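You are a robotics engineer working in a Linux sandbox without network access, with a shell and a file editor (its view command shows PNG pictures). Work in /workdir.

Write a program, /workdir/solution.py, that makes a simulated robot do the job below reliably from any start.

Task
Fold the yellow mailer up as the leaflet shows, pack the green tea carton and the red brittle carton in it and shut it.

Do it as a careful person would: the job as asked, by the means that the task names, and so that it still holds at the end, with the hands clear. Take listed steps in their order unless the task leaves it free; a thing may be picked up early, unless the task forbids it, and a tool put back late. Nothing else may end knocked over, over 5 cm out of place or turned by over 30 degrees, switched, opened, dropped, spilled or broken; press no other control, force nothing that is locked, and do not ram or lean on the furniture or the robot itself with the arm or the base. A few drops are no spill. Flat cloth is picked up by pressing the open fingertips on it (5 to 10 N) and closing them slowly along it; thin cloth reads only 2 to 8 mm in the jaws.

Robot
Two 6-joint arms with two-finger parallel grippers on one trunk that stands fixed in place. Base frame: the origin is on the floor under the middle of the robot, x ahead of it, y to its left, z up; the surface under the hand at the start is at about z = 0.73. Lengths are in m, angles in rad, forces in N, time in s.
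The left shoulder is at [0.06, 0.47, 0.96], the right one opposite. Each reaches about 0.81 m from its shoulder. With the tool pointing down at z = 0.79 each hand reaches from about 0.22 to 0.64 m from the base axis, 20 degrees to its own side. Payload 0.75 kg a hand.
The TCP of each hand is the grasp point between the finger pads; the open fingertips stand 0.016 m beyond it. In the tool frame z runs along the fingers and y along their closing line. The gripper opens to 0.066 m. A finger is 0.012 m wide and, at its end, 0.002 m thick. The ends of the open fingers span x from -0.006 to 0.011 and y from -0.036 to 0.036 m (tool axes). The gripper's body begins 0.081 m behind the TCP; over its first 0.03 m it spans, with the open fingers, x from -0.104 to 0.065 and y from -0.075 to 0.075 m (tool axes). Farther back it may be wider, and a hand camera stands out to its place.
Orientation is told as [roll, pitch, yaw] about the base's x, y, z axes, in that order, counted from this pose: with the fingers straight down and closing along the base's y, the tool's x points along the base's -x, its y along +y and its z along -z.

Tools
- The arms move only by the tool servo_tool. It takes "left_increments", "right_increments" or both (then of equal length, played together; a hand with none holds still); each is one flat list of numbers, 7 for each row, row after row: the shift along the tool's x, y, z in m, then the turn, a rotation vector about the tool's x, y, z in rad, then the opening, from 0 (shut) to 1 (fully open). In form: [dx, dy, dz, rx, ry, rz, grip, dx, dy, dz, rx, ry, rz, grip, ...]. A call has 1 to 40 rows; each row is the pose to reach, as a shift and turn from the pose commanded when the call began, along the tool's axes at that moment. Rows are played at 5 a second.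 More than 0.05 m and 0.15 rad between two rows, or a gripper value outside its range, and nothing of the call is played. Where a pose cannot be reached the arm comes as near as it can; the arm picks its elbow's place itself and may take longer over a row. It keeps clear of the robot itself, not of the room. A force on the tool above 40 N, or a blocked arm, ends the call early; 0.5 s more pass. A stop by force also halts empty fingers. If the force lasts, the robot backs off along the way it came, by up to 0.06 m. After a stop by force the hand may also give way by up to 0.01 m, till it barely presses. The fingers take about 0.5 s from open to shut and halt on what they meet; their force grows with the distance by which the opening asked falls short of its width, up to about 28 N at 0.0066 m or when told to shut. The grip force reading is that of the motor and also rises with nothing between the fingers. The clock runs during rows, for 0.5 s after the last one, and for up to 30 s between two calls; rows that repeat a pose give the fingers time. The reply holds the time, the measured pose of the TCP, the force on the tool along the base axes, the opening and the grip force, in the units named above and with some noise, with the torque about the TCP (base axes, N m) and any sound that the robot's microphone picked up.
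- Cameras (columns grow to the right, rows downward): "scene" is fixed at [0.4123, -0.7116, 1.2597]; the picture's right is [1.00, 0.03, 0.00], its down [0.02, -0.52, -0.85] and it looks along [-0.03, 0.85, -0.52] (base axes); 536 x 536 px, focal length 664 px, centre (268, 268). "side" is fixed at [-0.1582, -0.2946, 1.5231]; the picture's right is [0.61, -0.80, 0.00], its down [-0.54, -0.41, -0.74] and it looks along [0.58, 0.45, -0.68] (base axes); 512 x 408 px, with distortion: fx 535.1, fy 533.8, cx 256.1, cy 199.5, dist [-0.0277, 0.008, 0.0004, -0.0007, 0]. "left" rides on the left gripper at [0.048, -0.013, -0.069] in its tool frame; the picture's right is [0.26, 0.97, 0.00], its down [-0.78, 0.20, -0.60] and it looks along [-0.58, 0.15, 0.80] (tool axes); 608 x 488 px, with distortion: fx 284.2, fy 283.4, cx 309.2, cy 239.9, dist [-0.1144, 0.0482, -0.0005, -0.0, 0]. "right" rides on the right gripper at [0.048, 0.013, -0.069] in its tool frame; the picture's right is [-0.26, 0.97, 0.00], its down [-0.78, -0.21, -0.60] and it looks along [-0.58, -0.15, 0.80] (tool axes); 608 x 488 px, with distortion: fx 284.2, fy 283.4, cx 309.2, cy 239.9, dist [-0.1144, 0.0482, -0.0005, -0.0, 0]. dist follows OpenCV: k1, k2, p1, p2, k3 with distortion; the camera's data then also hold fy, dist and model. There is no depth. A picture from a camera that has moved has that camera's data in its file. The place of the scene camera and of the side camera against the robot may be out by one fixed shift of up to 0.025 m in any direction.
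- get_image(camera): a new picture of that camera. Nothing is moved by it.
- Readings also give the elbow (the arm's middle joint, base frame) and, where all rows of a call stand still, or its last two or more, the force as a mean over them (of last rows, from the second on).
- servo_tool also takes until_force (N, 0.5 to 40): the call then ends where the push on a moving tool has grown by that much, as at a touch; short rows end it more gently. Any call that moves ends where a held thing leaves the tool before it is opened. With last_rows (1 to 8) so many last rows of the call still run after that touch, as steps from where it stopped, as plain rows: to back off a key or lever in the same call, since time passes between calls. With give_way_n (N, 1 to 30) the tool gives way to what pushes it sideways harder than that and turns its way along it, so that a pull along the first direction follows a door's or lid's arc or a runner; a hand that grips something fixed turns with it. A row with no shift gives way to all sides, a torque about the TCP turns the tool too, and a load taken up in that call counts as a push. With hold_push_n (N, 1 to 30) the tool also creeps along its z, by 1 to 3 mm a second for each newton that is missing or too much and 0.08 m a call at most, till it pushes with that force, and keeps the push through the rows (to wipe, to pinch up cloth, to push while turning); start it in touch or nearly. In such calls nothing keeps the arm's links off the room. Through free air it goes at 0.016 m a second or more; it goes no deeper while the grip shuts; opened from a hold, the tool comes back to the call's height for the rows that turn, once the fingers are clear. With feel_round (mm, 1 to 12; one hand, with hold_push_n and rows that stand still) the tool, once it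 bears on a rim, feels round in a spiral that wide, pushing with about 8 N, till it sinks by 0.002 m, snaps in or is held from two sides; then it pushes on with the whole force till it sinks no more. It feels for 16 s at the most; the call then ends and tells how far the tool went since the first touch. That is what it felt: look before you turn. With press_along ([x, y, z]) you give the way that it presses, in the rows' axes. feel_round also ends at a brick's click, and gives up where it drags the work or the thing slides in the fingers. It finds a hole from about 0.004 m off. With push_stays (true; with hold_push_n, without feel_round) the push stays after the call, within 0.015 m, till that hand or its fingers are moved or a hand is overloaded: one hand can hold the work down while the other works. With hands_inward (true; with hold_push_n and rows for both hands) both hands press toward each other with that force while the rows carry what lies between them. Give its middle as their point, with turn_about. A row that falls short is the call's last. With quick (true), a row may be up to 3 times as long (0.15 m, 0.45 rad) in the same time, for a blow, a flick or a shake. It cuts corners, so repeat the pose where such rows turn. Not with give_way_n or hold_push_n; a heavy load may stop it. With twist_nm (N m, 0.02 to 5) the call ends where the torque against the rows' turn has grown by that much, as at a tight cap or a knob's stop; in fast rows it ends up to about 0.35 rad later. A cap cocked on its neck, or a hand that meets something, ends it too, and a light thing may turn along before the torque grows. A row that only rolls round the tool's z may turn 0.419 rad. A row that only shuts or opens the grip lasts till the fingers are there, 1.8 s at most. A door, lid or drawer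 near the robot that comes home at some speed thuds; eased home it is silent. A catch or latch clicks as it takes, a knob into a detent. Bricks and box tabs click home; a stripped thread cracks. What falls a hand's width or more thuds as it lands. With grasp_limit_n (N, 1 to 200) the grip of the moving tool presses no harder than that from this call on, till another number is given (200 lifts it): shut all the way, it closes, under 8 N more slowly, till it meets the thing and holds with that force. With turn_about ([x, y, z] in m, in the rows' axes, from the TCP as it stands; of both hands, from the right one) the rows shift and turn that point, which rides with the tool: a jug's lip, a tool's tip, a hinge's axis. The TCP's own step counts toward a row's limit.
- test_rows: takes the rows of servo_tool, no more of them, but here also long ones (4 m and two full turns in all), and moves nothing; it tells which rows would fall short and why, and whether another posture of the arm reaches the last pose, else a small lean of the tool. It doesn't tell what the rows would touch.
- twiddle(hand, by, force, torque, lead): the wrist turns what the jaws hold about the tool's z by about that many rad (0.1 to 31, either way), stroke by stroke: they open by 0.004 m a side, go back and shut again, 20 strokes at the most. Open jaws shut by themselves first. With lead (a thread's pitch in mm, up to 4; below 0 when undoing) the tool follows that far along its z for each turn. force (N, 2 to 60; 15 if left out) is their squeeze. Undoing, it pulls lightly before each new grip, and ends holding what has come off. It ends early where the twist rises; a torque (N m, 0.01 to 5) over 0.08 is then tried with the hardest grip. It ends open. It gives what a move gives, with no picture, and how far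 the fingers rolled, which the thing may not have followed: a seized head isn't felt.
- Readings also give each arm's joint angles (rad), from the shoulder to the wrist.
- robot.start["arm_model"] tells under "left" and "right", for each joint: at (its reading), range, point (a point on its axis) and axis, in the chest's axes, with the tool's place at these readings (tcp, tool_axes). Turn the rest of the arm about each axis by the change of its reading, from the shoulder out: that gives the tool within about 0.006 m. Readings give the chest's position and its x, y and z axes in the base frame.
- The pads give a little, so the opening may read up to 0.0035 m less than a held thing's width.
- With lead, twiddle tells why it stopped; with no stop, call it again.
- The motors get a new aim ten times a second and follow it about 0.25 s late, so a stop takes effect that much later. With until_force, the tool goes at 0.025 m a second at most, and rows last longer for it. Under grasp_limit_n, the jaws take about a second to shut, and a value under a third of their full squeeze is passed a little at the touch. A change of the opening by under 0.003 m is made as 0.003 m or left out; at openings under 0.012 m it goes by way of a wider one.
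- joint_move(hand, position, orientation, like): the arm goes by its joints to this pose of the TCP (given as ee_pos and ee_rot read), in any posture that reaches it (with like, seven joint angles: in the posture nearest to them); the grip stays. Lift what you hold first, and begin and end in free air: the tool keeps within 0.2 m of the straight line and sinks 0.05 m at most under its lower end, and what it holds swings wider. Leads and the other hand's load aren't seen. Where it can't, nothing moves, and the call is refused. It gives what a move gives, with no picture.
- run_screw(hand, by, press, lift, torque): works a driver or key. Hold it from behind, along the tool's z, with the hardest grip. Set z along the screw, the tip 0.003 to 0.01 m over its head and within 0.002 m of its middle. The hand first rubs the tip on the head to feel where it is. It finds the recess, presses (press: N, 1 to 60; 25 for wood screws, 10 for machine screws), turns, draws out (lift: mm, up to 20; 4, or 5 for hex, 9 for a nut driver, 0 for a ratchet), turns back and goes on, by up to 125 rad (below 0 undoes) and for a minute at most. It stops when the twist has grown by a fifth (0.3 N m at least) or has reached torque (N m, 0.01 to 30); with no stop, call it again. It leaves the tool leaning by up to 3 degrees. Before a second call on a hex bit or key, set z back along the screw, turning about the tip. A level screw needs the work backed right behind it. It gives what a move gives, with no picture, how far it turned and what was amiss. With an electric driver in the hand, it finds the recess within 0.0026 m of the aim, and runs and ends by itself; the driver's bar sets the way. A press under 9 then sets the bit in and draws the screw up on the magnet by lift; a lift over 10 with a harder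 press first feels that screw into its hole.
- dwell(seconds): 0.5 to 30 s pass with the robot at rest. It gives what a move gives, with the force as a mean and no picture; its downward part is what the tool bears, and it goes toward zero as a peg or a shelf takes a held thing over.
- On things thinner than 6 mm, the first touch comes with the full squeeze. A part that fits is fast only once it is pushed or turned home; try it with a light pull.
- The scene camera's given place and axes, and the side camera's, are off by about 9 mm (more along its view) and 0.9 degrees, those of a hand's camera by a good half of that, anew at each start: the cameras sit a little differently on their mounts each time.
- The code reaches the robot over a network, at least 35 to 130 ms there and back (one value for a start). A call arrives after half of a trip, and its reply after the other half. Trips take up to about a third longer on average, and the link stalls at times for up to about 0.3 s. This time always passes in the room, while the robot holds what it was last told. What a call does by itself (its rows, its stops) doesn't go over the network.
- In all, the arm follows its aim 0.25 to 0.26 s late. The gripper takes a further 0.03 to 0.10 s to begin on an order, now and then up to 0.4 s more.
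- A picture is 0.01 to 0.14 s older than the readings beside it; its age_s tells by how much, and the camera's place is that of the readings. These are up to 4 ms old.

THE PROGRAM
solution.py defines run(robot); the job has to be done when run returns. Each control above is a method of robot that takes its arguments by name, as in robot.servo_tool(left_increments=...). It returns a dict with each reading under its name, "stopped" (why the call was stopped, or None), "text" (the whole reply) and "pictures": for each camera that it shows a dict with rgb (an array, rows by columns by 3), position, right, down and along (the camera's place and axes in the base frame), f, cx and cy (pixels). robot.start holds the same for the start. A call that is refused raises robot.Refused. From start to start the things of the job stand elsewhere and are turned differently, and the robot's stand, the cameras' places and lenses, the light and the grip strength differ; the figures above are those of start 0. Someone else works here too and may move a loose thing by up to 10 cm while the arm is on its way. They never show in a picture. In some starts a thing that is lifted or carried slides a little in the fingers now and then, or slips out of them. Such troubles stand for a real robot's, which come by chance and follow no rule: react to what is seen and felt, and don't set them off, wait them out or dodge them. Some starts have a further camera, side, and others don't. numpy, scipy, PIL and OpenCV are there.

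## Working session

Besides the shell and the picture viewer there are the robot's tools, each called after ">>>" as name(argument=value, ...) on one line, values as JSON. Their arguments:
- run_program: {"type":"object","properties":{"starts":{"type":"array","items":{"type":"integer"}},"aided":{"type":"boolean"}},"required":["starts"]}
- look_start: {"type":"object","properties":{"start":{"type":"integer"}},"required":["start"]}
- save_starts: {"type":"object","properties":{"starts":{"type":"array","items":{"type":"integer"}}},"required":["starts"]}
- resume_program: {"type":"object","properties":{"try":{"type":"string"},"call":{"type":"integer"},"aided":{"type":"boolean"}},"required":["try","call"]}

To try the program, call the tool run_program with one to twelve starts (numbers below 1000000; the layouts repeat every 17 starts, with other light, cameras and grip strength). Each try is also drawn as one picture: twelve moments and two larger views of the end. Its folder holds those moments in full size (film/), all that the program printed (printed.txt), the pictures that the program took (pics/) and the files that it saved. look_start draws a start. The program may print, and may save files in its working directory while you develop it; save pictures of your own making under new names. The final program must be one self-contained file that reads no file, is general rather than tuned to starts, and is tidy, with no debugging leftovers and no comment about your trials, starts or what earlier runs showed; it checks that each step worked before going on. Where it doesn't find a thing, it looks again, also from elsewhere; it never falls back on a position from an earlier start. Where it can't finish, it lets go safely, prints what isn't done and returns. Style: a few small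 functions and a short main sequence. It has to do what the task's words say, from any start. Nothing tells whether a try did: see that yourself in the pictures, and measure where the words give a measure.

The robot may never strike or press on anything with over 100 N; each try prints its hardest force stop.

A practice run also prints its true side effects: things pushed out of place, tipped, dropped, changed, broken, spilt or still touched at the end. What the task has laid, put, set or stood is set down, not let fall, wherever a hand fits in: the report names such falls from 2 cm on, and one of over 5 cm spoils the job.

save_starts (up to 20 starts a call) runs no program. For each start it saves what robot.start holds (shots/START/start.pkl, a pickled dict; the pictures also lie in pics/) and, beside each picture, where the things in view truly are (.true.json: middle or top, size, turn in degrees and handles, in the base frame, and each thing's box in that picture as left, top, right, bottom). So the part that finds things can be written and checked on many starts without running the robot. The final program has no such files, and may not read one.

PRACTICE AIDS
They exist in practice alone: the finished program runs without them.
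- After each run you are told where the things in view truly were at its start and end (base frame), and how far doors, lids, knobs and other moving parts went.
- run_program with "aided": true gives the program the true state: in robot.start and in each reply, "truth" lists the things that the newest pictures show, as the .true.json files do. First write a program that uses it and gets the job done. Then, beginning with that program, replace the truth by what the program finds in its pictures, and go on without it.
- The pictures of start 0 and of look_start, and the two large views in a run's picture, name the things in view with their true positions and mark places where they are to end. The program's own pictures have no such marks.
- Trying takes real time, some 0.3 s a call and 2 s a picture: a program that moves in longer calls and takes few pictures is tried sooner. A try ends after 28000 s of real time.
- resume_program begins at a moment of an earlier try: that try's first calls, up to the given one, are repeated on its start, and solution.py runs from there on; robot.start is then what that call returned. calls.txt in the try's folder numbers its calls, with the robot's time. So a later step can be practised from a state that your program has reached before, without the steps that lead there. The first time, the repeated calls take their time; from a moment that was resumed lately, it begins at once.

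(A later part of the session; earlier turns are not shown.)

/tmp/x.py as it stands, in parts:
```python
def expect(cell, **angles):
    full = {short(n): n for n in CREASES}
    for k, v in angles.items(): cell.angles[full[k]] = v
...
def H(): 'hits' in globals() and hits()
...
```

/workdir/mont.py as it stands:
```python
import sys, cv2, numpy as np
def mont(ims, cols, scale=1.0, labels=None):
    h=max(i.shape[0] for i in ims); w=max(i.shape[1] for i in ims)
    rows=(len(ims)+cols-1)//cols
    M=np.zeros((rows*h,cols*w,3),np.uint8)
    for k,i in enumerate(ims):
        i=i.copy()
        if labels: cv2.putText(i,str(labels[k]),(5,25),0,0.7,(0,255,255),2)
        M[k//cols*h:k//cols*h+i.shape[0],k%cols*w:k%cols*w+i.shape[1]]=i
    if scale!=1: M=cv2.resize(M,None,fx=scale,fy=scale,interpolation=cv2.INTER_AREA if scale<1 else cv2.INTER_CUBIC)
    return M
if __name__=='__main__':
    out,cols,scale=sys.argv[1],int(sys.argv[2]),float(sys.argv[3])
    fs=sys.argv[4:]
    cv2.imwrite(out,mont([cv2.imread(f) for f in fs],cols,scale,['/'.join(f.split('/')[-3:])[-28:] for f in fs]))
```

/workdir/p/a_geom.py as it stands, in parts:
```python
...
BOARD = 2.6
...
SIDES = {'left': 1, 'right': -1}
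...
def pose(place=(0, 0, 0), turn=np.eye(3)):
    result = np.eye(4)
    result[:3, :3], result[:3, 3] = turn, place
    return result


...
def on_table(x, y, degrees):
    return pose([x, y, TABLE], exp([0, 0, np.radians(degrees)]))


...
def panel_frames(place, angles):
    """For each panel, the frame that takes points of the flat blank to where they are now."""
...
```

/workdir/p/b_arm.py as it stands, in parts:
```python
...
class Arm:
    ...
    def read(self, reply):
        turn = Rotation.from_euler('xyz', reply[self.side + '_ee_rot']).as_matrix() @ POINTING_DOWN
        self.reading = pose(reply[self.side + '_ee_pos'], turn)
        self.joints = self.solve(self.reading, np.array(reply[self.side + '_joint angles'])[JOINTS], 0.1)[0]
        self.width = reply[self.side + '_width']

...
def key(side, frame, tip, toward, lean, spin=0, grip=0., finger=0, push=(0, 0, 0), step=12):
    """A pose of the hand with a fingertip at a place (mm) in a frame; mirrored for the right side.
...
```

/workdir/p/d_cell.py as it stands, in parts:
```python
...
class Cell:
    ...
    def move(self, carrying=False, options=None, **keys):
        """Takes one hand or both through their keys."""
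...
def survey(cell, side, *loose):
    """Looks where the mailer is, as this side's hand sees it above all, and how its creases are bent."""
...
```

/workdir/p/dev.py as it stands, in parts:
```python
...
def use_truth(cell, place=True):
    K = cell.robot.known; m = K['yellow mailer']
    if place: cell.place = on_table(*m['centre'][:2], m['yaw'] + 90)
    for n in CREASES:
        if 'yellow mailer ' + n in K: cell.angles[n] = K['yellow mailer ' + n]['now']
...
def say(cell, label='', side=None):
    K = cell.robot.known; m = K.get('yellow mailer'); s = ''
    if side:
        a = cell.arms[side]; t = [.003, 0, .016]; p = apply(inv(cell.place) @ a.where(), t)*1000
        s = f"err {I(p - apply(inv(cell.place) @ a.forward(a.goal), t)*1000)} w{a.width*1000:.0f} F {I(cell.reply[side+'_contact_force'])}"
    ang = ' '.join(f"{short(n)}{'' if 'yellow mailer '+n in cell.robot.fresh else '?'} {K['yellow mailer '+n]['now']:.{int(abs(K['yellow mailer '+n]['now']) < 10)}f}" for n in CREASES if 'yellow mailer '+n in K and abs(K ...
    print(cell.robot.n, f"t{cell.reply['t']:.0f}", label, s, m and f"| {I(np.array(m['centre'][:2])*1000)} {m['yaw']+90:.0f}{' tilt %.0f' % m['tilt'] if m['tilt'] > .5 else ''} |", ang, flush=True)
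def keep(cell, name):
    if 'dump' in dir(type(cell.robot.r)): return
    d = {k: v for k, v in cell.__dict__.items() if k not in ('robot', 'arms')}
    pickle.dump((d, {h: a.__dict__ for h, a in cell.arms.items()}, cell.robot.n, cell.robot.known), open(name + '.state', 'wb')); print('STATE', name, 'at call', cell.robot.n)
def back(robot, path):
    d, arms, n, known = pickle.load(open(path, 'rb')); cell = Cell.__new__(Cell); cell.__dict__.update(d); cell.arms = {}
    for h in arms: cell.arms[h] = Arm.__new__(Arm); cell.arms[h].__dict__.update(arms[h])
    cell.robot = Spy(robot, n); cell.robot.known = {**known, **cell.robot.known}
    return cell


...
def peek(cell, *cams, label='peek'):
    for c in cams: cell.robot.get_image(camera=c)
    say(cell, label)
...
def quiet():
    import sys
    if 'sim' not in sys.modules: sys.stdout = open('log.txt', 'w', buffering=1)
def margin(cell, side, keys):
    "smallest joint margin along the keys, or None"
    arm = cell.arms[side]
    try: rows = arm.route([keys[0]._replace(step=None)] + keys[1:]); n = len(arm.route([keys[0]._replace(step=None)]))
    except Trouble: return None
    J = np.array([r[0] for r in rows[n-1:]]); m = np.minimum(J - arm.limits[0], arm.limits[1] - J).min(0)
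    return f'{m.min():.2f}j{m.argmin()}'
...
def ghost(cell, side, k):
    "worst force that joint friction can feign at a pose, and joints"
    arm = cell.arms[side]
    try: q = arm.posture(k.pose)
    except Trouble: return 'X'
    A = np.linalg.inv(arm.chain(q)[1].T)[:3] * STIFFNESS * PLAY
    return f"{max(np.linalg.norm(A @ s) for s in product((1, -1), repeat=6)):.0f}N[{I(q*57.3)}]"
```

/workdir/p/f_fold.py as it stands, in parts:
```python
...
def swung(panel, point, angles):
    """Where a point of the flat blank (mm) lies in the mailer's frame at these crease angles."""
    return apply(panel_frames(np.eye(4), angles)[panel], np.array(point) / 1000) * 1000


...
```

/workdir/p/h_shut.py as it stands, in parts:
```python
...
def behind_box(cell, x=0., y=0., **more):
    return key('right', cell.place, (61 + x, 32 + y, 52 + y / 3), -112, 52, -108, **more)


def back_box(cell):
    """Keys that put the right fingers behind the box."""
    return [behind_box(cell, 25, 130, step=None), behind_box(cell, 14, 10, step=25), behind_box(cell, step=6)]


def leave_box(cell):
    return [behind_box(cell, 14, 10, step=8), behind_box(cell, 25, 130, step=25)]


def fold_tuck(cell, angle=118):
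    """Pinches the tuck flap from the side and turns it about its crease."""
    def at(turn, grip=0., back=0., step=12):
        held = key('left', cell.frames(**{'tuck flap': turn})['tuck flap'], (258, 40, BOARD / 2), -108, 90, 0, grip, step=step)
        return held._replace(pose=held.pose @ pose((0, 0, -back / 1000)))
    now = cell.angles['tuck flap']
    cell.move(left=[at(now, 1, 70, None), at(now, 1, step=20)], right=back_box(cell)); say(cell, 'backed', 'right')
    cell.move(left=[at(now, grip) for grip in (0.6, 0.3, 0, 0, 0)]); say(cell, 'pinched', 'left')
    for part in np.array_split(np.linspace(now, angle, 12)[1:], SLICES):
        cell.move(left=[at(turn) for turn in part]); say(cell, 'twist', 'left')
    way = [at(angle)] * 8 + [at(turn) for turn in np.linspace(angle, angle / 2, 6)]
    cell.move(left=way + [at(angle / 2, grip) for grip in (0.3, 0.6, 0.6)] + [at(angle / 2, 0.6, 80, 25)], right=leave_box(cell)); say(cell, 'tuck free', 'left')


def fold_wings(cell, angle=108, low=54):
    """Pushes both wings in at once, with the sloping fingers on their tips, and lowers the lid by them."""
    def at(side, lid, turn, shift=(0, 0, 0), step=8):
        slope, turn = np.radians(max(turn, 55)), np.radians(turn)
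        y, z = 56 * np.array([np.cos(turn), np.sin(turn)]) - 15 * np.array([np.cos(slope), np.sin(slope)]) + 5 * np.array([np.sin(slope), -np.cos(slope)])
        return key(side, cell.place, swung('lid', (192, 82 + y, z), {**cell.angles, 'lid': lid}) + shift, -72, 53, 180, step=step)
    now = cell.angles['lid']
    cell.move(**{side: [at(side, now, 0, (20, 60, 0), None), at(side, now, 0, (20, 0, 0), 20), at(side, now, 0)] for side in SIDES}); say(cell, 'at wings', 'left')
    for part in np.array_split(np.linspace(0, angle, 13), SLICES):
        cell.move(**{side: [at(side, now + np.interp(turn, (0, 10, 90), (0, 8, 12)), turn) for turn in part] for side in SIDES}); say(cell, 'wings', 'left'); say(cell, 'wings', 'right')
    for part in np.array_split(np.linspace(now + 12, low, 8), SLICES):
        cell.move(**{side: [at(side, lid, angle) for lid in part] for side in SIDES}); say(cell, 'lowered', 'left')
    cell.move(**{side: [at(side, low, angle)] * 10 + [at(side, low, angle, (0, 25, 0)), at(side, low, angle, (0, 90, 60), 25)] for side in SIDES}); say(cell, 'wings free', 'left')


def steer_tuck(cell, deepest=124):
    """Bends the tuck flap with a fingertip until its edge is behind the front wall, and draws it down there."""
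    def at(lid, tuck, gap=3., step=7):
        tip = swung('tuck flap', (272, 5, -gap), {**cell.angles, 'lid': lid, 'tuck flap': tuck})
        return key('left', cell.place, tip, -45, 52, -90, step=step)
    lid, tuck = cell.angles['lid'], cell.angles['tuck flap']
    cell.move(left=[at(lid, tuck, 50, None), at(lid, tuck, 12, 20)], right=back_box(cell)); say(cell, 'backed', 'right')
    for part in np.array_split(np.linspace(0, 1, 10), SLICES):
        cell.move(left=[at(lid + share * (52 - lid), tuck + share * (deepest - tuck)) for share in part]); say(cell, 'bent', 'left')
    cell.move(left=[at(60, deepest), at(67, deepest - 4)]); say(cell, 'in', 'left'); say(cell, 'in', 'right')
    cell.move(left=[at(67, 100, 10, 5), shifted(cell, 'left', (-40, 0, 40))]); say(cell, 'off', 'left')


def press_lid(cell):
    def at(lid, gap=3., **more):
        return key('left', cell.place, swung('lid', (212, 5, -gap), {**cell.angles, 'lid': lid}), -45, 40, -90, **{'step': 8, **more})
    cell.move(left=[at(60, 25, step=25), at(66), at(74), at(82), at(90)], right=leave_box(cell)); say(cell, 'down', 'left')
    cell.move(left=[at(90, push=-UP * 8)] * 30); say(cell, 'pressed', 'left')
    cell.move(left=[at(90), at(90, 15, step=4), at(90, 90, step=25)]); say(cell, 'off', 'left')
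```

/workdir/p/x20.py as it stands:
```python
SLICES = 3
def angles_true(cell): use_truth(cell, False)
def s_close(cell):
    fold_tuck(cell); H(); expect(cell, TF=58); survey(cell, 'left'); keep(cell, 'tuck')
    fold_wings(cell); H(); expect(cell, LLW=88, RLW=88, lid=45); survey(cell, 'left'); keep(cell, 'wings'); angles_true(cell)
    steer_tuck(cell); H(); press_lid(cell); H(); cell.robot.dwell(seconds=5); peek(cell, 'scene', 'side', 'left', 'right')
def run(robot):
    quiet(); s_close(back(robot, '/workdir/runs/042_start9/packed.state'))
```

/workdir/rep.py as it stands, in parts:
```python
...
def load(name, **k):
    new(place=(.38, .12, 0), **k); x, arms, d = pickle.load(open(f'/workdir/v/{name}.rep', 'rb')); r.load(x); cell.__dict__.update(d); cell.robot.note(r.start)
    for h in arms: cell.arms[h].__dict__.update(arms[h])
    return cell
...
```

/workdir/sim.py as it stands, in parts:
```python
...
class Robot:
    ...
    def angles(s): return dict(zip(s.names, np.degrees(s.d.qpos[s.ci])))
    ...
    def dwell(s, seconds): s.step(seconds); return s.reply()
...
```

```bash
cd /workdir && cat > /tmp/t.py <<'EOF'
load('packed')
print(np.degrees(cell.arms['left'].limits))
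for x in (.33,.36,.39):
  cell.place = on_table(x,.06,0)
  for spin in (0,180):
    for tw in (-95,-102,-110):
        ks=[key('left', panel_frames(cell.place, {'back wall':88,'tuck flap':t})['tuck flap'], (264, 44, 1.3), tw, 90, spin) for t in np.linspace(0,120,7)]
        print(x,spin,tw,margin(cell,'left',ks), ghost(cell,'left',ks[0]), ghost(cell,'left',ks[-1]))
for x in (.33,.35,.37,.39):
  for y in (.03,.06,.09):
    cell.place = on_table(x,y,0); print(x,y,margin(cell,'right',back_box(cell)), ghost(cell,'right',behind_box(cell)))
EOF
python3 rep.py /tmp/x.py "$(cat /tmp/t.py)"
```

```text
[[-173.9 -102.9    3.1 -173.9 -103.9 -173.9]
 [ 173.9   68.9  176.9  173.9  124.9  173.9]]
0.33 0 -95 0.57j1 15N[24,28,117,107,72,36] 15N[28,36,124,121,82,-101]
0.33 0 -102 0.54j1 15N[25,24,116,101,65,42] X
0.33 0 -110 0.51j1 15N[26,20,114,93,58,51] X
0.33 180 -95 None 15N[24,27,117,107,72,-143] 15N[28,37,125,122,82,78]
0.33 180 -102 None 15N[25,23,116,101,65,-137] X
0.33 180 -110 None 15N[26,20,114,92,58,-128] X
0.36 0 -95 0.53j1 15N[23,31,110,105,72,40] 15N[25,38,118,118,81,-97]
0.36 0 -102 0.52j1 15N[23,27,109,98,66,46] X
0.36 0 -110 0.49j1 15N[24,24,108,89,60,55] X
0.36 180 -95 None 15N[23,30,110,104,72,-139] 15N[26,39,119,119,81,82]
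0.36 180 -102 None 15N[23,27,109,98,66,-133] X
0.36 180 -110 None 15N[24,24,107,89,60,-124] X
0.39 0 -95 0.49j1 16N[21,34,103,102,72,44] 15N[23,41,111,116,80,-93]
0.39 0 -102 0.48j1 16N[21,31,102,96,67,50] 15N[25,41,115,125,82,-99]
0.39 0 -110 0.46j1 16N[22,28,101,87,61,58] X
0.39 180 -95 None 16N[21,34,103,102,72,-135] 15N[24,41,112,117,80,86]
0.39 180 -102 None 16N[21,30,102,95,66,-129] X
0.39 180 -110 None 16N[23,28,100,86,61,-121] X
0.33 0.03 0.31j1 20N[38,51,78,66,56,-98]
0.33 0.06 0.26j1 21N[41,54,71,64,56,-92]
0.33 0.09 0.19j1 24N[43,58,63,62,56,-87]
0.35 0.03 0.26j1 21N[37,53,73,63,58,-95]
0.35 0.06 0.20j1 23N[40,57,65,62,58,-90]
0.35 0.09 0.13j1 27N[42,61,56,60,59,-84]
0.37 0.03 0.21j1 23N[36,56,66,61,61,-92]
0.37 0.06 0.14j1 26N[38,60,58,60,61,-87]
0.37 0.09 0.06j1 33N[41,65,48,58,62,-80]
0.39 0.03 0.15j1 26N[34,59,59,59,64,-89]
0.39 0.06 0.07j1 31N[37,64,50,58,64,-83]
0.39 0.09 None X
```

```bash
cd /workdir && python3 - <<'EOF'
s=open('p/h_shut.py').read()
s=s.replace('''def fold_tuck(cell, angle=118):''','''def pinch_lid(cell, y, grip, step=12):
    """A key for the right hand, from the side, with the jaws across the upright lid."""
    return key('right', cell.place, swung('lid', (186, y, BOARD / 2), cell.angles), -90, 66, -90, grip, step=step)


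def fold_tuck(cell, angle=118):''')
s=s.replace("(258, 40, BOARD / 2), -108, 90, 0","(265, 44, BOARD / 2), -96, 90, 0")
s=s.replace("right=back_box(cell)); say(cell, 'backed', 'right')\n    cell.move(left=[at(now, grip) for grip in (0.6, 0.3, 0, 0, 0)]); say(cell, 'pinched', 'left')",
"right=[pinch_lid(cell, 175, 0.9, None), pinch_lid(cell, 64, 0.9, 20)]); say(cell, 'astride', 'right')\n    shut = (0.6, 0.3, 0, 0, 0)\n    cell.move(left=[at(now, grip) for grip in shut], right=[pinch_lid(cell, 64, grip) for grip in shut]); say(cell, 'pinched', 'left')")
s=s.replace("""    cell.move(left=way + [at(angle / 2, grip) for grip in (0.3, 0.6, 0.6)] + [at(angle / 2, 0.6, 80, 25)], right=leave_box(cell)); say(cell, 'tuck free', 'left')""",
"""    cell.move(left=way + [at(angle / 2, grip) for grip in (0.3, 0.6, 0.6)] + [at(angle / 2, 0.6, 80, 25)]); say(cell, 'tuck free', 'left')
    cell.move(right=[pinch_lid(cell, 64, grip) for grip in (0.3, 0.7, 0.7)] + [pinch_lid(cell, 175, 0.7, 25)]); say(cell, 'lid free', 'right')""")
open('p/h_shut.py','w').write(s)
EOF
time python3 rep.py /tmp/x.py "load('packed'); say(cell); r.film(1.5); s_close(cell); sheet.update(k=18, views=[(-150,25),(90,5)])"
```

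```text
0 t169   | 351,61 2 | FW 86 BW 81 LFE 89 LBE 89 LOW 89 LWT 91 LIW 89 RFE 89 RBE 89 ROW 89 RWT 90 RIW 89
1 t173 astride err 0,0,0 w59 F -11,-10,7 | 350,61 2 | 
2 t175 pinched err 0,-1,1 w2 F -11,6,7 | 367,65 -2 | lid 9.3 TF -8.8
3 t177 twist err 1,1,1 w2 F 11,-2,-6 | 368,66 -2 | TF 33
4 t179 twist err 2,2,1 w2 F 2,3,10 | 369,66 -2 | TF 75
5 t181 twist err 2,1,2 w2 F -10,5,12 | 370,66 -2 | TF 107
6 t187 tuck free err 0,0,0 w40 F 11,-5,-9 | 370,66 -2 | TF 54
7 t189 lid free err 0,0,0 w46 F 12,7,-7 | 369,66 -2 | lid 1.1
   HITS lid/r.f 30 TF/l.f 28 RLW/r.f 4 l.rail/LLW ~6mm
11   SEE 166 0.66 369,67,-2 moved 18,6,-3 vs 1,0,0 TF 60(54) LWT 101(90) LIW 83(89) RFE 96(89) RWT 94(90)
12 t194 at wings err 0,0,0 w-2 F 14,-2,-6 | 366,67 -2 | 
13 t197 wings err 1,2,0 w-2 F 14,-1,-6 | 364,66 -2 | lid 11 LLW 24 RLW 24
13 t197 wings err 2,-2,0 w-2 F 13,6,-5 | 364,66 -2 | 
14 t198 wings err 2,3,0 w-2 F 13,-1,-6 | 363,66 -2 | LLW 62 RLW 64
14 t198 wings err 2,-2,0 w-2 F -8,-13,8 | 363,66 -2 | 
15 t200 wings err 2,3,0 w-2 F -10,11,9 | 363,66 -2 | lid 13 LLW 103 RLW 105
15 t200 wings err 3,-3,0 w-2 F -10,-15,6 | 363,66 -2 | 
16 t201 lowered err 1,2,0 w-2 F 1,4,12 | 363,66 -2 | lid 26
17 t203 lowered err 1,2,-1 w-2 F 2,4,11 | 364,66 -2 | lid 45
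18 t205 lowered err 1,3,-1 w-2 F 2,3,11 | 364,66 -2 | lid 58
19 t209 wings free err 0,0,0 w-2 F 11,-6,-10 | 363,67 -2 | lid 41 LLW 86 RLW 86
   HITS LLW/l.f 2 RLW/r.f 2
23   SEE 189 0.65 362,67,-2 moved -7,1,-1 vs 0,0,0 lid 41 TF 55 LWT 100(90) LIW 83(89) RFE 96(89) RWT 94(90)
24 t214 backed err 29,-20,9 w-2 F 23,0,2 | 342,2 11 | lid 27 TF 78 LLW 59 RLW 61
25 t216 bent err 6,5,5 w-2 F -4,11,20 | 342,3 12 | lid 31 TF 117 LWT 95 LIW 84 LLW 57 RWT 95 RIW 84
26 t218 bent err 1,2,1 w-2 F -10,12,14 | 334,8 5 | TF 132 LLW 54 RLW 56
27 t219 bent err 0,-2,4 w-2 F -11,11,15 | 333,10 3 | TF 145
28 t221 in err 0,0,0 w-2 F 2,-1,10 | 330,19 -1 | lid 27 TF 78 LWT 91 LIW 88 RWT 91 RIW 88
28 t221 in err 3,2,12 w-2 F 3,0,5 | 330,19 -1 | 
29 t223 off err 0,0,0 w-2 F 7,-9,-11 | 328,19 -2 | 
   HITS TF/l.f 11 r.rail/lid 13 r.rail/TF ~8mm r.rail/RLW 5
30 t227 down err 0,0,0 w-2 F 3,-3,14 | 350,6 -15 | 
31 t234 pressed err -4,5,-10 w-2 F 2,-1,11 | 346,8 -15 | 
32 t236 off err 0,1,-1 w-2 F -2,-2,-10 | 344,8 -15 | lid 19 TF 67
   HITS r.rail/lid ~0mm r.rail/RLW ~1mm TF/l.f 1
37 t236 peek  | 344,8 -15 | 
   HITS TF/l.f 1
real	0m30.316s
user	0m33.432s
sys	0m0.220s
```

```bash
cd /workdir && python3 - <<'EOF'
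s=open('p/h_shut.py').read()
s=s.replace("return key('right', cell.place, (61 + x, 32 + y, 52 + y / 3), -112, 52, -108, **more)","return key('right', cell.place, (61 + x, 45 + y, 48 + y / 3), -112, 56, -108, **more)")
s=s.replace("cell.move(left=[at(lid, tuck, 50, None), at(lid, tuck, 12, 20)], right=back_box(cell))","cell.move(left=[key('left', cell.place, (-70, 130, 210), -60, 45, -90, step=None), at(lid, tuck, 50, 30), at(lid, tuck, 12, 20)], right=back_box(cell))")
open('p/h_shut.py','w').write(s)
EOF
time python3 rep.py /tmp/x.py "load('packed'); use_truth(cell); fold_tuck(cell); use_truth(cell); fold_wings(cell); use_truth(cell); save('wings'); H(); r.film(.7); steer_tuck(cell); H(); press_lid(cell); sheet.update(k=18, views=[(-150,25),(90,5)])" | tail -22
```

```text
9 t197 wings err 2,-2,0 w-2 F 13,6,-5 | 366,66 -2 | 
10 t198 wings err 2,3,0 w-2 F 13,-2,-6 | 365,65 -2 | lid 14 LLW 63 RLW 65
10 t198 wings err 2,-2,0 w-2 F -8,-13,9 | 365,65 -2 | 
11 t200 wings err 2,2,0 w-2 F -10,11,9 | 365,65 -2 | LLW 103 RLW 105
11 t200 wings err 3,-2,1 w-2 F -10,-15,6 | 365,65 -2 | 
12 t201 lowered err 1,2,0 w-2 F 1,4,11 | 365,66 -2 | lid 27
13 t203 lowered err 1,2,-1 w-2 F 2,4,11 | 365,66 -2 | lid 45
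14 t205 lowered err 1,3,-1 w-2 F 2,3,11 | 365,66 -2 | lid 57
15 t209 wings free err 0,0,0 w-2 F 11,-6,-10 | 364,66 -2 | lid 34 LLW 83 RLW 83
   HITS lid/r.f 32 TF/l.f 33 RLW/r.f 4 l.rail/LLW ~7mm LLW/l.f 2
16 t215 backed err 3,-1,3 w-2 F 17,10,-5 | 357,69 -3 | lid 26 TF 61 LLW 60 RLW 61
17 t217 bent err 4,0,5 w-2 F 1,1,14 | 356,68 -3 | lid 29 TF 91 LWT 95 LIW 85 RWT 95 RIW 85
18 t219 bent err 1,0,2 w-2 F -1,0,12 | 356,68 -4 | lid 28 TF 106
19 t220 bent err -1,-1,1 w-2 F -10,10,12 | 357,68 -4 | TF 111
20 t221 in err 0,0,0 w-2 F 2,-1,10 | 357,68 -5 | TF 62 LWT 93 LIW 87 RWT 92 RIW 87
20 t221 in err 1,1,3 w-2 F 13,8,-4 | 357,68 -5 | 
21 t223 off err 0,0,0 w-2 F 7,-9,-11 | 356,69 -5 | 
   HITS BW/r.f 5 TF/l.f 4
22 t228 down err 0,0,1 w-2 F 2,-2,15 | 355,68 -5 | TF 75
23 t234 pressed err -5,4,-9 w-2 F 1,-1,11 | 353,67 -8 | TF 80 LLW 57 RLW 57
24 t237 off err 0,0,0 w-2 F -2,-2,-9 | 352,64 -8 | lid 14 TF 53
   HITS TF/l.f 5 l.rail/TF 8
real	0m26.225s
user	0m26.345s
sys	0m0.075s
```

```bash
cd /workdir && sed -i 's/def fold_wings(cell, angle=108, low=54)/def fold_wings(cell, angle=103, low=59)/; s/ - 15 \* np.array(\[np.cos(slope)/ - 22 * np.array([np.cos(slope)/; s/(192, 82 + y, z)/(194, 82 + y, z)/; s/at(side, low, angle)\] \* 10/at(side, low, angle)] * 20/' p/h_shut.py && cat p/x13.py p/x20.py > /tmp/x.py &&
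time python3 rep.py /tmp/x.py "load('packed'); use_truth(cell); fold_tuck(cell); use_truth(cell); save('tuck'); H(); r.film(.7); fold_wings(cell); use_truth(cell); save('wings'); H();  steer_tuck(cell); H(); press_lid(cell); sheet.update(k=18, views=[(-150,25),(90,5)])" | tail -28
```

```text
5 t181 twist err 1,1,2 w2 F -10,5,12 | 370,65 -2 | TF 107
6 t187 tuck free err 0,0,0 w40 F 11,-5,-9 | 370,65 -2 | TF 54
7 t189 lid free err 0,0,0 w46 F 12,7,-7 | 369,66 -2 | lid 1.5
   HITS lid/r.f 32 TF/l.f 33 RLW/r.f 4 l.rail/LLW ~7mm
8 t194 at wings err 0,0,0 w-2 F 14,-2,-6 | 367,66 -2 | 
9 t197 wings err 1,2,0 w-2 F 14,-1,-6 | 366,66 -2 | lid 9.0 LLW 26 RLW 25
9 t197 wings err 2,-2,-1 w-2 F 13,6,-5 | 366,66 -2 | 
10 t198 wings err 3,3,0 w-2 F 13,-1,-6 | 365,65 -2 | lid 13 LLW 56 RLW 54
10 t198 wings err 4,-4,1 w-2 F -4,-9,5 | 365,65 -2 | 
11 t200 wings err 3,3,0 w-2 F -11,11,9 | 364,65 -2 | LLW 95 RLW 98
11 t200 wings err 4,-3,1 w-2 F -10,-15,6 | 364,65 -2 | 
12 t201 lowered err 1,2,0 w-2 F 1,5,11 | 364,65 -2 | lid 28
13 t203 lowered err 1,3,-1 w-2 F 2,4,11 | 365,66 -2 | lid 48
14 t205 lowered err 1,3,-2 w-2 F 3,4,11 | 365,66 -2 | lid 62
15 t211 wings free err 0,0,0 w-2 F 11,-6,-10 | 364,66 -2 | lid 53 LLW 87 RLW 87
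   HITS LLW/l.f 2 RLW/r.f 2
16 t216 backed err 2,0,3 w-2 F 16,10,-5 | 357,68 -4 | lid 50
17 t218 bent err -2,0,0 w-2 F -8,8,12 | 356,68 -4 | TF 83
18 t219 bent err -2,-1,0 w-2 F -10,11,12 | 356,68 -4 | lid 53 TF 104
19 t220 bent err -3,-1,1 w-2 F -13,13,13 | 360,67 -5 | lid 56 TF 121
20 t222 in err -4,0,-1 w-2 F -2,2,13 | 361,67 -5 | lid 72 TF 116
20 t222 in err 6,-2,3 w-2 F 14,8,-5 | 361,67 -5 | 
21 t224 off err 0,0,0 w-2 F 7,-9,-11 | 358,69 -6 | TF 90
   HITS BW/r.f 4 TF/l.f 3
22 t228 down err 1,-1,3 w-2 F 2,-1,17 | 354,68 -7 | FW 81 lid 89 TF 84
23 t235 pressed err -8,3,-11 w-2 F 0,-2,10 | 348,72 -8 | BW 84 lid 96 TF 82
24 t237 off err 0,0,0 w-2 F -2,-2,-9 | 343,74 -9 | 
   HITS lid/l.f 3
real	0m26.199s
user	0m26.223s
sys	0m0.096s
```

```bash
cd /workdir && ./mkp p/x13.py p/x20.py
```

```text
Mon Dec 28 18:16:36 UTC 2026
```

>>> resume_program(try="042_start9", call=253, aided=true)

```text
start 9: the program ran to its end; ended at 581 s after 37 calls; force stops 0; side effects: none; picture: runs/044_start9/film.png
truly, at the start (base frame, m): yellow mailer middle [0.336, 0.109, 0.731], turned -79.0 degrees; green tea carton middle [0.443, 0.508, 0.739], turned 117.0 degrees; yellow mailer inside top [0.34, 0.11, 0.733], turned -79.0 degrees; red brittle carton middle [0.402, -0.184, 0.738], turned 43.0 degrees; yellow mailer right front ear middle [0.272, -0.02, 0.731], turned to -0.0 degrees (shut 90.0, open 0.0); yellow mailer right outer wall middle [0.361, -0.014, 0.731], turned to -0.0 degrees (shut 90.0, open 0.0); yellow mailer front wall middle [0.249, 0.093, 0.731], turned to 0.0 degrees (shut 90.0, open 0.0); yellow mailer right wall top middle [0.367, -0.049, 0.731], turned to 0.0 degrees (shut 90.0, open 0.0); yellow mailer right inner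 wall middle [0.374, -0.084, 0.731], turned to 0.0 degrees (shut 90.0, open 0.0); yellow mailer right back ear middle [0.444, 0.013, 0.731], turned to 0.0 degrees (shut 90.0, open 0.0); yellow mailer back wall middle [0.424, 0.127, 0.731], turned to -0.0 degrees (shut 90.0, open 0.0); yellow mailer left front ear middle [0.228, 0.206, 0.731], turned to -0.0 degrees (shut 90.0, open 0.0); yellow mailer left inner wall middle [0.299, 0.303, 0.731], turned to 0.0 degrees (shut 90.0, open 0.0); yellow mailer left outer wall middle [0.312, 0.233, 0.731], turned to -0.0 degrees (shut 90.0, open 0.0); yellow mailer left wall top middle [0.305, 0.268, 0.731], turned to 0.0 degrees (shut 90.0, open 0.0); yellow mailer right lid wing middle [0.53, 0.039, 0.731], turned to 0.0 degrees (shut 90.0, open 0.0)
truly, at the end (base frame, m): yellow mailer middle [0.254, 0.077, 0.731], turned -87.0 degrees; red brittle carton middle [0.25, 0.079, 0.76], turned 92.0 degrees; yellow mailer tuck flap middle [0.287, 0.079, 0.92], turned to 61.9 degrees (shut 90.0, open 0.0); yellow mailer lid middle [0.312, 0.08, 0.851], turned to -0.8 degrees (shut 90.0, open 0.0); yellow mailer right lid wing middle [0.317, -0.026, 0.852], turned to 1.4 degrees (shut 90.0, open 0.0); yellow mailer right wall top middle [0.26, -0.013, 0.796], turned to 93.8 degrees (shut 90.0, open 0.0); yellow mailer left lid wing middle [0.304, 0.186, 0.852], turned to 2.6 degrees (shut 90.0, open 0.0); yellow mailer left wall top middle [0.249, 0.167, 0.797], turned to 80.4 degrees (shut 90.0, open 0.0); yellow mailer front wall middle [0.198, 0.073, 0.764], turned to 89.5 degrees (shut 90.0, open 0.0); yellow mailer right outer wall middle [0.26, -0.017, 0.764], turned to 89.6 degrees (shut 90.0, open 0.0); yellow mailer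 right inner wall middle [0.259, -0.01, 0.764], turned to 85.5 degrees (shut 90.0, open 0.0); yellow mailer back wall middle [0.311, 0.08, 0.764], turned to 89.9 degrees (shut 90.0, open 0.0); yellow mailer left inner wall middle [0.249, 0.163, 0.766], turned to 98.8 degrees (shut 90.0, open 0.0); yellow mailer left outer wall middle [0.249, 0.17, 0.764], turned to 89.6 degrees (shut 90.0, open 0.0); yellow mailer left back ear middle [0.28, 0.169, 0.763], turned to 89.5 degrees (shut 90.0, open 0.0); banded mug middle [0.389, -0.324, 0.77], turned -174.0 degrees
truly, parts that move: yellow mailer right front ear turns from 90 (shut) to 0 (open) degrees: -0 at the start, -0 to 89.5 on the way, 89.5 at the end; yellow mailer right outer wall turns from 90 (shut) to 0 (open) degrees: -0 at the start, -0 to 89.6 on the way, 89.6 at the end; yellow mailer front wall turns from 90 (shut) to 0 (open) degrees: 0 at the start, 0 to 89.5 on the way, 89.5 at the end; yellow mailer right wall top turns from 90 (shut) to 0 (open) degrees: 0 at the start, 0 to 93.9 on the way, 93.8 at the end; yellow mailer right inner wall turns from 90 (shut) to 0 (open) degrees: 0 at the start, 0 to 85.5 on the way, 85.5 at the end; yellow mailer right back ear turns from 90 (shut) to 0 (open) degrees: 0 at the start, 0 to 89.5 on the way, 89.5 at the end; yellow mailer back wall turns from 90 (shut) to 0 (open) degrees: -0 at the start, -0 to 91.2 on the way, 89.9 at the end; yellow mailer left front ear turns from 90 (shut) to 0 (open) degrees: -0 at the start, -0 to 89.5 on the way, 89.5 at the end
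```

```bash
cd /workdir; cat runs/044_start9/log.txt; ls runs/044_start9/pics
```

```text
254 t506 astride err -3,3,1 w58 F -6,-6,2 | 369,58 3 | FW 89 BW 89 LFE? 90 LBE? 90 LOW? 90 LWT 80 LIW? 99 RFE 90 RBE 90 ROW 90 RWT 94 RIW 86
255 t508 pinched err 0,-2,-1 w2 F -4,4,2 | 369,59 2 | 
256 t511 twist err -1,-2,1 w2 F 4,0,0 | 373,59 3 | TF 37
257 t513 twist err -1,-2,1 w2 F 2,0,4 | 374,59 3 | TF 81
258 t515 twist err -1,-2,1 w2 F -6,1,6 | 375,59 2 | TF 114 LLW -5.1
259 t521 tuck free err 2,-2,1 w40 F 5,-2,-5 | 374,59 3 | TF 60
260 t523 lid free err 0,1,1 w46 F 7,4,-5 | 374,59 3 | 
264   SEE 189 0.72 378,57,2 moved 5,1,-1 vs 4,-2,-1 LWT 87(80) LIW 92(99) LLW -3 RFE 76(90) RBE 79(90) RWT 99(94) RIW 81(86)
STATE tuck at call 264
265 t529 at wings err 0,0,1 w0 F 7,-2,-3 | 374,59 3 | 
266 t531 wings err 3,2,2 w0 F 8,0,-2 | 355,60 2 | lid 5.2 LLW 7.6 RLW 5.1
266 t531 wings err 1,-2,1 w0 F 8,4,-3 | 355,60 2 | 
267 t533 wings err 2,1,3 w0 F 5,-1,-2 | 320,66 4 | 
267 t533 wings err 1,-1,4 w0 F 2,0,0 | 320,66 4 | 
268 t534 wings err 4,6,0 w0 F -6,7,4 | 312,59 1 | BW 91 LLW 17
268 t534 wings err 6,-6,2 w0 F -4,-9,3 | 312,59 1 | 
269 t536 lowered err 3,3,0 w0 F 3,2,4 | 287,58 1 | LLW 11
270 t538 lowered err 2,2,1 w0 F 2,0,4 | 265,53 1 | lid 3.2 LLW 6.9 RLW 2.7
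271 t539 lowered err 2,1,1 w0 F 3,0,4 | 261,53 1 | 
272 t545 wings free err 3,0,1 w0 F 6,-3,-5 | 260,51 1 | LLW 2.7
276   SEE 35 0.43 264,49,1 moved -114,-9,-1 vs 4,-2,0 lid 47(2) LWT 87(80) LIW 92(99) LLW 88(3) RFE 74(90) RBE 78(90) RWT 99(94) RIW 81(86) RLW 85(2)
STATE wings at call 276
277 t553 backed err 0,2,4 w0 F 2,1,2 | 254,77 4 | 
278 t556 bent err 3,0,1 w0 F 2,-1,5 | 254,77 4 | lid 8.1 TF 96
279 t558 bent err 3,2,-2 w0 F 2,-2,3 | 254,78 4 | lid 0.2 TF 62
280 t560 bent err 3,2,1 w0 F -1,2,5 | 254,78 4 | 
TEXT 281 ["left hand out of reach, approached as far as the arm can: row 1 (row 1: the arm would meet the robot's body; short by 0.009 m and 0.017 rad)"]
OUT OF REACH
281 t560 in err 9,2,26 w0 F -2,1,6 | 254,78 4 | 
281 t560 in err -1,2,3 w0 F 2,0,2 | 254,78 4 | 
282 t562 off err 13,6,23 w0 F 1,-5,-4 | 254,78 4 | 
283 t566 down err 14,7,26 w0 F -1,0,5 | 254,77 3 | TF 95
284 t572 pressed err 11,14,14 w0 F 1,-1,2 | 254,77 3 | TF 62
285 t575 off err 12,8,22 w0 F 0,0,-6 | 254,77 3 | 
290 t575 peek  | 254,77 3 | 
296_side.json
296_side.png
304_left.json
304_left.png
305_right.json
305_right.png
306_scene.json
306_scene.png
307_side.json
307_side.png
316_left.json
316_left.png
317_right.json
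317_right.png
318_scene.json
318_scene.png
319_side.json
319_side.png
331_scene.json
331_scene.png
332_side.json
332_side.png
333_left.json
333_left.png
334_right.json
334_right.png
```

```bash
cd /workdir && python3 -c "
import cv2,numpy as np
from mont import mont
ims=[cv2.imread('runs/044_start9/pics/%s.png'%n) for n in ('304_left','305_right','306_scene','307_side')]
ims=[cv2.resize(np.uint8((i/255.)**.7*255),(608,488)) for i in ims]
cv2.imwrite('v/a.png',mont(ims,2,1,['']*4))"
```

```text
(no output)
```

View /workdir/v/a.png

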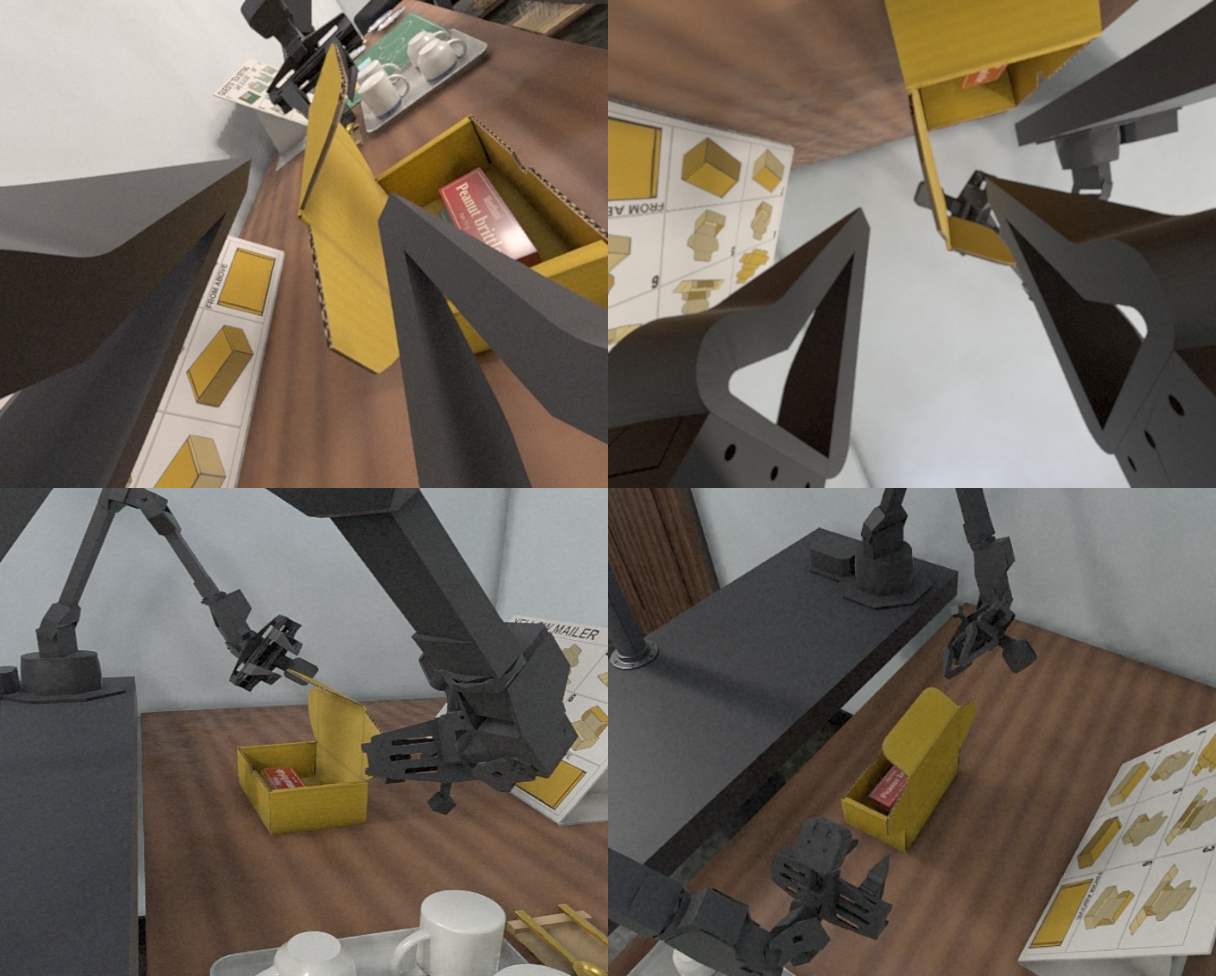

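```bash
cd /workdir && python3 -c "
import cv2,numpy as np,glob
from mont import mont
f=['shots/9/pics/'+x for x in sorted(__import__('os').listdir('shots/9/pics')) if x.endswith(('left.png','right.png'))]
f+=['runs/044_start9/pics/316_left.png','runs/044_start9/pics/317_right.png']
print(f)
ims=[cv2.imread(n) for n in f]
ims=[cv2.resize(np.uint8((i/255.)**.6*255),(608,488)) for i in ims]
cv2.imwrite('v/a.png',mont(ims,2,1,['']*4))"
```

```text
['shots/9/pics/000_left.png', 'shots/9/pics/000_right.png', 'runs/044_start9/pics/316_left.png', 'runs/044_start9/pics/317_right.png']
```

View /workdir/v/a.png

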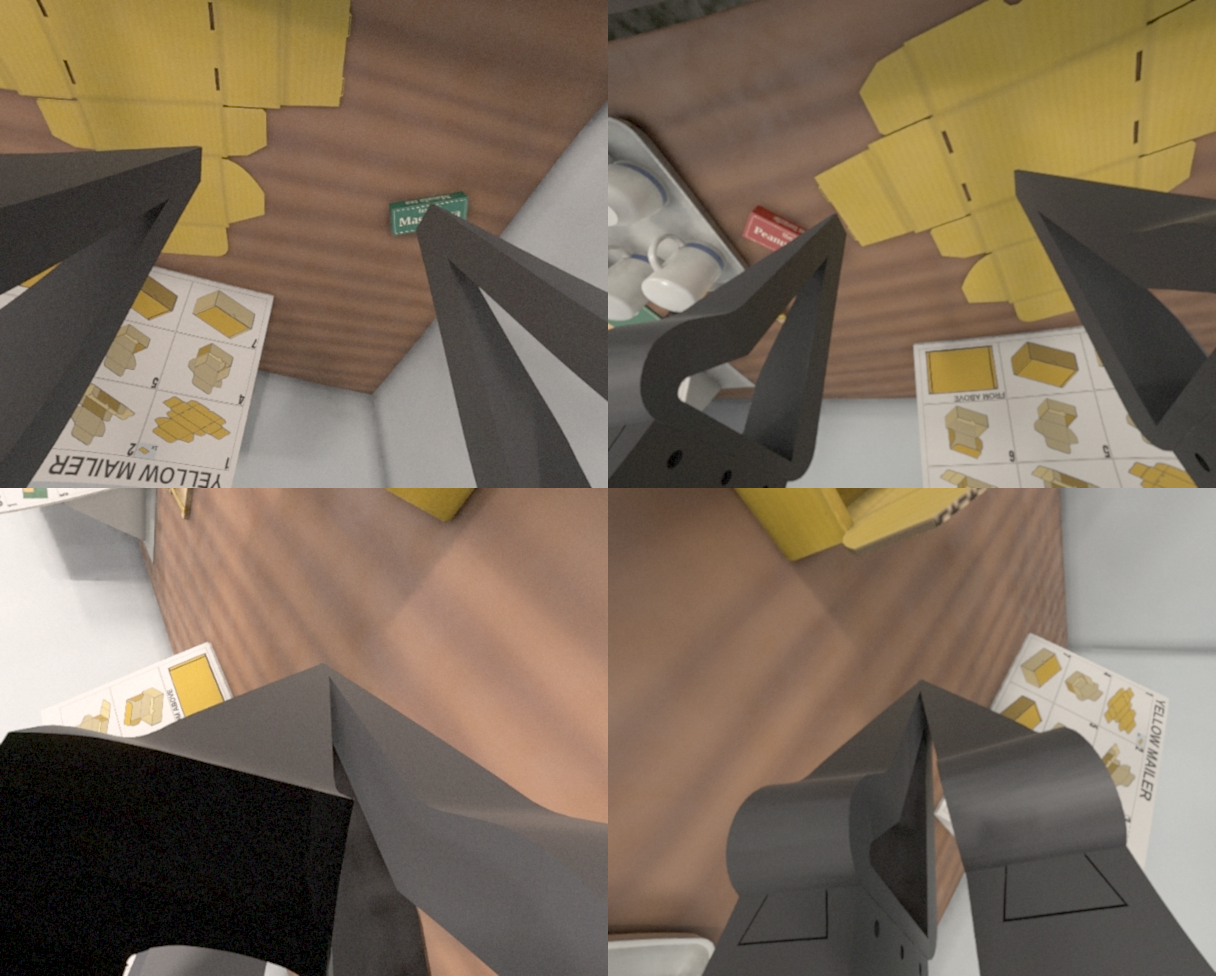

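```bash
cd /workdir && python3 - <<'EOF'
s=open('p/h_shut.py').read()
a=s.index('def fold_wings'); b=s.index('def steer_tuck')
s=s[:a]+'''def crease_wings(cell, angle=80):
    """Pinches both wings and turns them forward at once, so that the box feels no net twist."""
    def at(side, turn, grip=0., back=0., step=12):
        tip = swung('left lid wing', (188, 100, BOARD / 2), {**cell.angles, 'left lid wing': turn})
        held = key(side, cell.place, tip, turn - 90, 66, -90, grip, step=step)
        return held._replace(pose=held.pose @ pose((0, 0, -back / 1000)))

    def both(keys):
        cell.move(**{side: [at(side, *one) for one in keys] for side in SIDES})
    both([(0, 0.9, 75, None), (0, 0.9, 0, 20)] + [(0, grip) for grip in (0.5, 0.2, 0, 0, 0)]); say(cell, 'pinched', 'left')
    for part in np.array_split(np.linspace(0, angle, 9)[1:], SLICES):
        both([(turn,) for turn in part]); say(cell, 'twist', 'left')
    both([(angle,)] * 8 + [(turn,) for turn in np.linspace(angle, angle / 2, 5)] + [(angle / 2, grip) for grip in (0.3, 0.5, 0.5)] + [(angle / 2, 0.5, 60, 20)]); say(cell, 'creased', 'left')


def fold_wings(cell, angle=104, low=59):
    """Pushes both wings in at once, with the fingers' sides on their tips, and lowers the lid by them."""
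    def at(side, lid, turn, shift=(0, 0, 0), step=8):
        slope, turn = np.radians(max(turn, 90)), np.radians(turn)
        y, z = 56 * np.array([np.cos(turn), np.sin(turn)]) - 23 * np.array([np.cos(slope), np.sin(slope)])
        return key(side, cell.place, swung('lid', (192, 86 + y, z), {**cell.angles, 'lid': lid}) + shift, -39, 55, -90, step=step)

    def both(keys):
        cell.move(**{side: [at(side, *one) for one in keys] for side in SIDES})
    lid, now = cell.angles['lid'], (cell.angles['left lid wing'] + cell.angles['right lid wing']) / 2
    both([(lid, now, (-45, 50, 20), 25), (lid, now, (0, 22, 0), 20), (lid, now)]); say(cell, 'at wings', 'left')
    for part in np.array_split(np.linspace(now, angle, 10)[1:], SLICES):
        both([(lid, turn) for turn in part]); say(cell, 'wings', 'left'); say(cell, 'wings', 'right')
    for part in np.array_split(np.linspace(lid, low, 8), SLICES):
        both([(turn, angle) for turn in part]); say(cell, 'lowered', 'left')
    both([(low, angle)] * 20 + [(low, angle, (0, 25, 0)), (low, angle, (0, 90, 60), 25)]); say(cell, 'wings free', 'left')


'''+s[b:]
open('p/h_shut.py','w').write(s)
EOF
cat > p/x20.py <<'EOF'
SLICES = 3
def angles_true(cell): use_truth(cell, False)
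def s_tuck(cell):
    fold_tuck(cell); H(); expect(cell, TF=58); survey(cell, 'left'); keep(cell, 'tuck')
def s_close(cell):
    crease_wings(cell); H(); expect(cell, LLW=38, RLW=38); survey(cell, 'left'); keep(cell, 'creased')
    if min(cell.robot.known['yellow mailer %s lid wing' % s]['now'] for s in SIDES) < 25: return
    fold_wings(cell); H(); expect(cell, LLW=88, RLW=88, lid=50); survey(cell, 'left'); keep(cell, 'wings'); angles_true(cell)
    if cell.angles['lid'] < 35: return
    steer_tuck(cell); H(); keep(cell, 'steered'); press_lid(cell); H(); cell.robot.dwell(seconds=5); peek(cell, 'scene', 'side', 'left', 'right')
def run(robot):
    quiet(); s_close(back(robot, '/workdir/runs/044_start9/tuck.state'))
EOF
cat p/x13.py p/x20.py > /tmp/x.py
(python3 rep.py /tmp/x.py "load('tuck', kc=.04, mu=.55); use_truth(cell); r.film(1.5); s_close(cell); sheet.update(k=18, views=[(-150,25),(90,5)])" | cut -c1-140) ; echo;  python3 rep.py /tmp/x.py "load('tuck', kc=.04, mu=1.3); use_truth(cell); r.film(1.5); s_close(cell); sheet.update(k=18, views=[(-150,25),(90,5)])" | cut -c1-140 | grep -E "HITS|free|off|creased"
```

```text
1 t195 pinched err 1,0,0 w2 F -11,5,7 | 376,70 -2 | FW 86 BW 81 lid 7.4 TF 55 LFE 89 LBE 89 LOW 89 LWT 90 LIW 89 LLW -2.2 RFE 89 RBE 89 ROW 
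2 t197 twist err 1,2,0 w2 F 11,-2,-9 | 377,66 -1 | LLW 26 RLW 28
   HITS RLW/r.f 41 LLW/l.f 41

   HITS RLW/r.f 30 LLW/l.f 27Traceback (most recent call last):
  File "/workdir/rep.py", line 30, in <module>
    try: exec(sys.argv[2])
         ~~~~^^^^^^^^^^^^^
  File "<string>", line 1, in <module>
  File "/tmp/x.py", line 58, in s_close
    crease_wings(cell); H(); expect(cell, LLW=38, RLW=38); survey(cell, 'left'); keep(cell, 'creased')
    ~~~~~~~~~~~~^^^^^^
  File "/workdir/p/h_shut.py", line 50, in crease_wings
    both([(turn,) for turn in part]); say(cell, 'twist', 'left')
    ~~~~^^^^^^^^^^^^^^^^^^^^^^^^^^^^
  File "/workdir/p/h_shut.py", line 47, in both
    cell.move(**{side: [at(side, *one) for one in keys] for side in SIDES})
    ~~~~~~~~~^^^^^^^^^^^^^^^^^^^^^^^^^^^^^^^^^^^^^^^^^^^^^^^^^^^^^^^^^^^^^^
  File "/workdir/p/d_cell.py", line 26, in move
    routes = {side: self.arms[side].route(way) for side, way in keys.items()}
                    ~~~~~~~~~~~~~~~~~~~~~^^^^^
  File "/workdir/p/b_arm.py", line 96, in route
    raise Trouble(f'the {self.side} hand cannot reach {key.pose[:3, 3].round(3)}')
Trouble: the left hand cannot reach [0.4 0.2 0.9]
Traceback (most recent call last):
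  File "/workdir/rep.py", line 30, in <module>
    try: exec(sys.argv[2])
         ~~~~^^^^^^^^^^^^^
  File "<string>", line 1, in <module>
  File "/tmp/x.py", line 58, in s_close
    crease_wings(cell); H(); expect(cell, LLW=38, RLW=38); survey(cell, 'left'); keep(cell, 'creased')
    ~~~~~~~~~~~~^^^^^^
  File "/workdir/p/h_shut.py", line 50, in crease_wings
    both([(turn,) for turn in part]); say(cell, 'twist', 'left')
    ~~~~^^^^^^^^^^^^^^^^^^^^^^^^^^^^
  File "/workdir/p/h_shut.py", line 47, in both
    cell.move(**{side: [at(side, *one) for one in keys] for side in SIDES})
    ~~~~~~~~~^^^^^^^^^^^^^^^^^^^^^^^^^^^^^^^^^^^^^^^^^^^^^^^^^^^^^^^^^^^^^^
  File "/workdir/p/d_cell.py", line 26, in move
    routes = {side: self.arms[side].route(way) for side, way in keys.items()}
                    ~~~~~~~~~~~~~~~~~~~~~^^^^^
  File "/workdir/p/b_arm.py", line 96, in route
    raise Trouble(f'the {self.side} hand cannot reach {key.pose[:3, 3].round(3)}')
Trouble: the left hand cannot reach [0.4 0.2 0.9]
```

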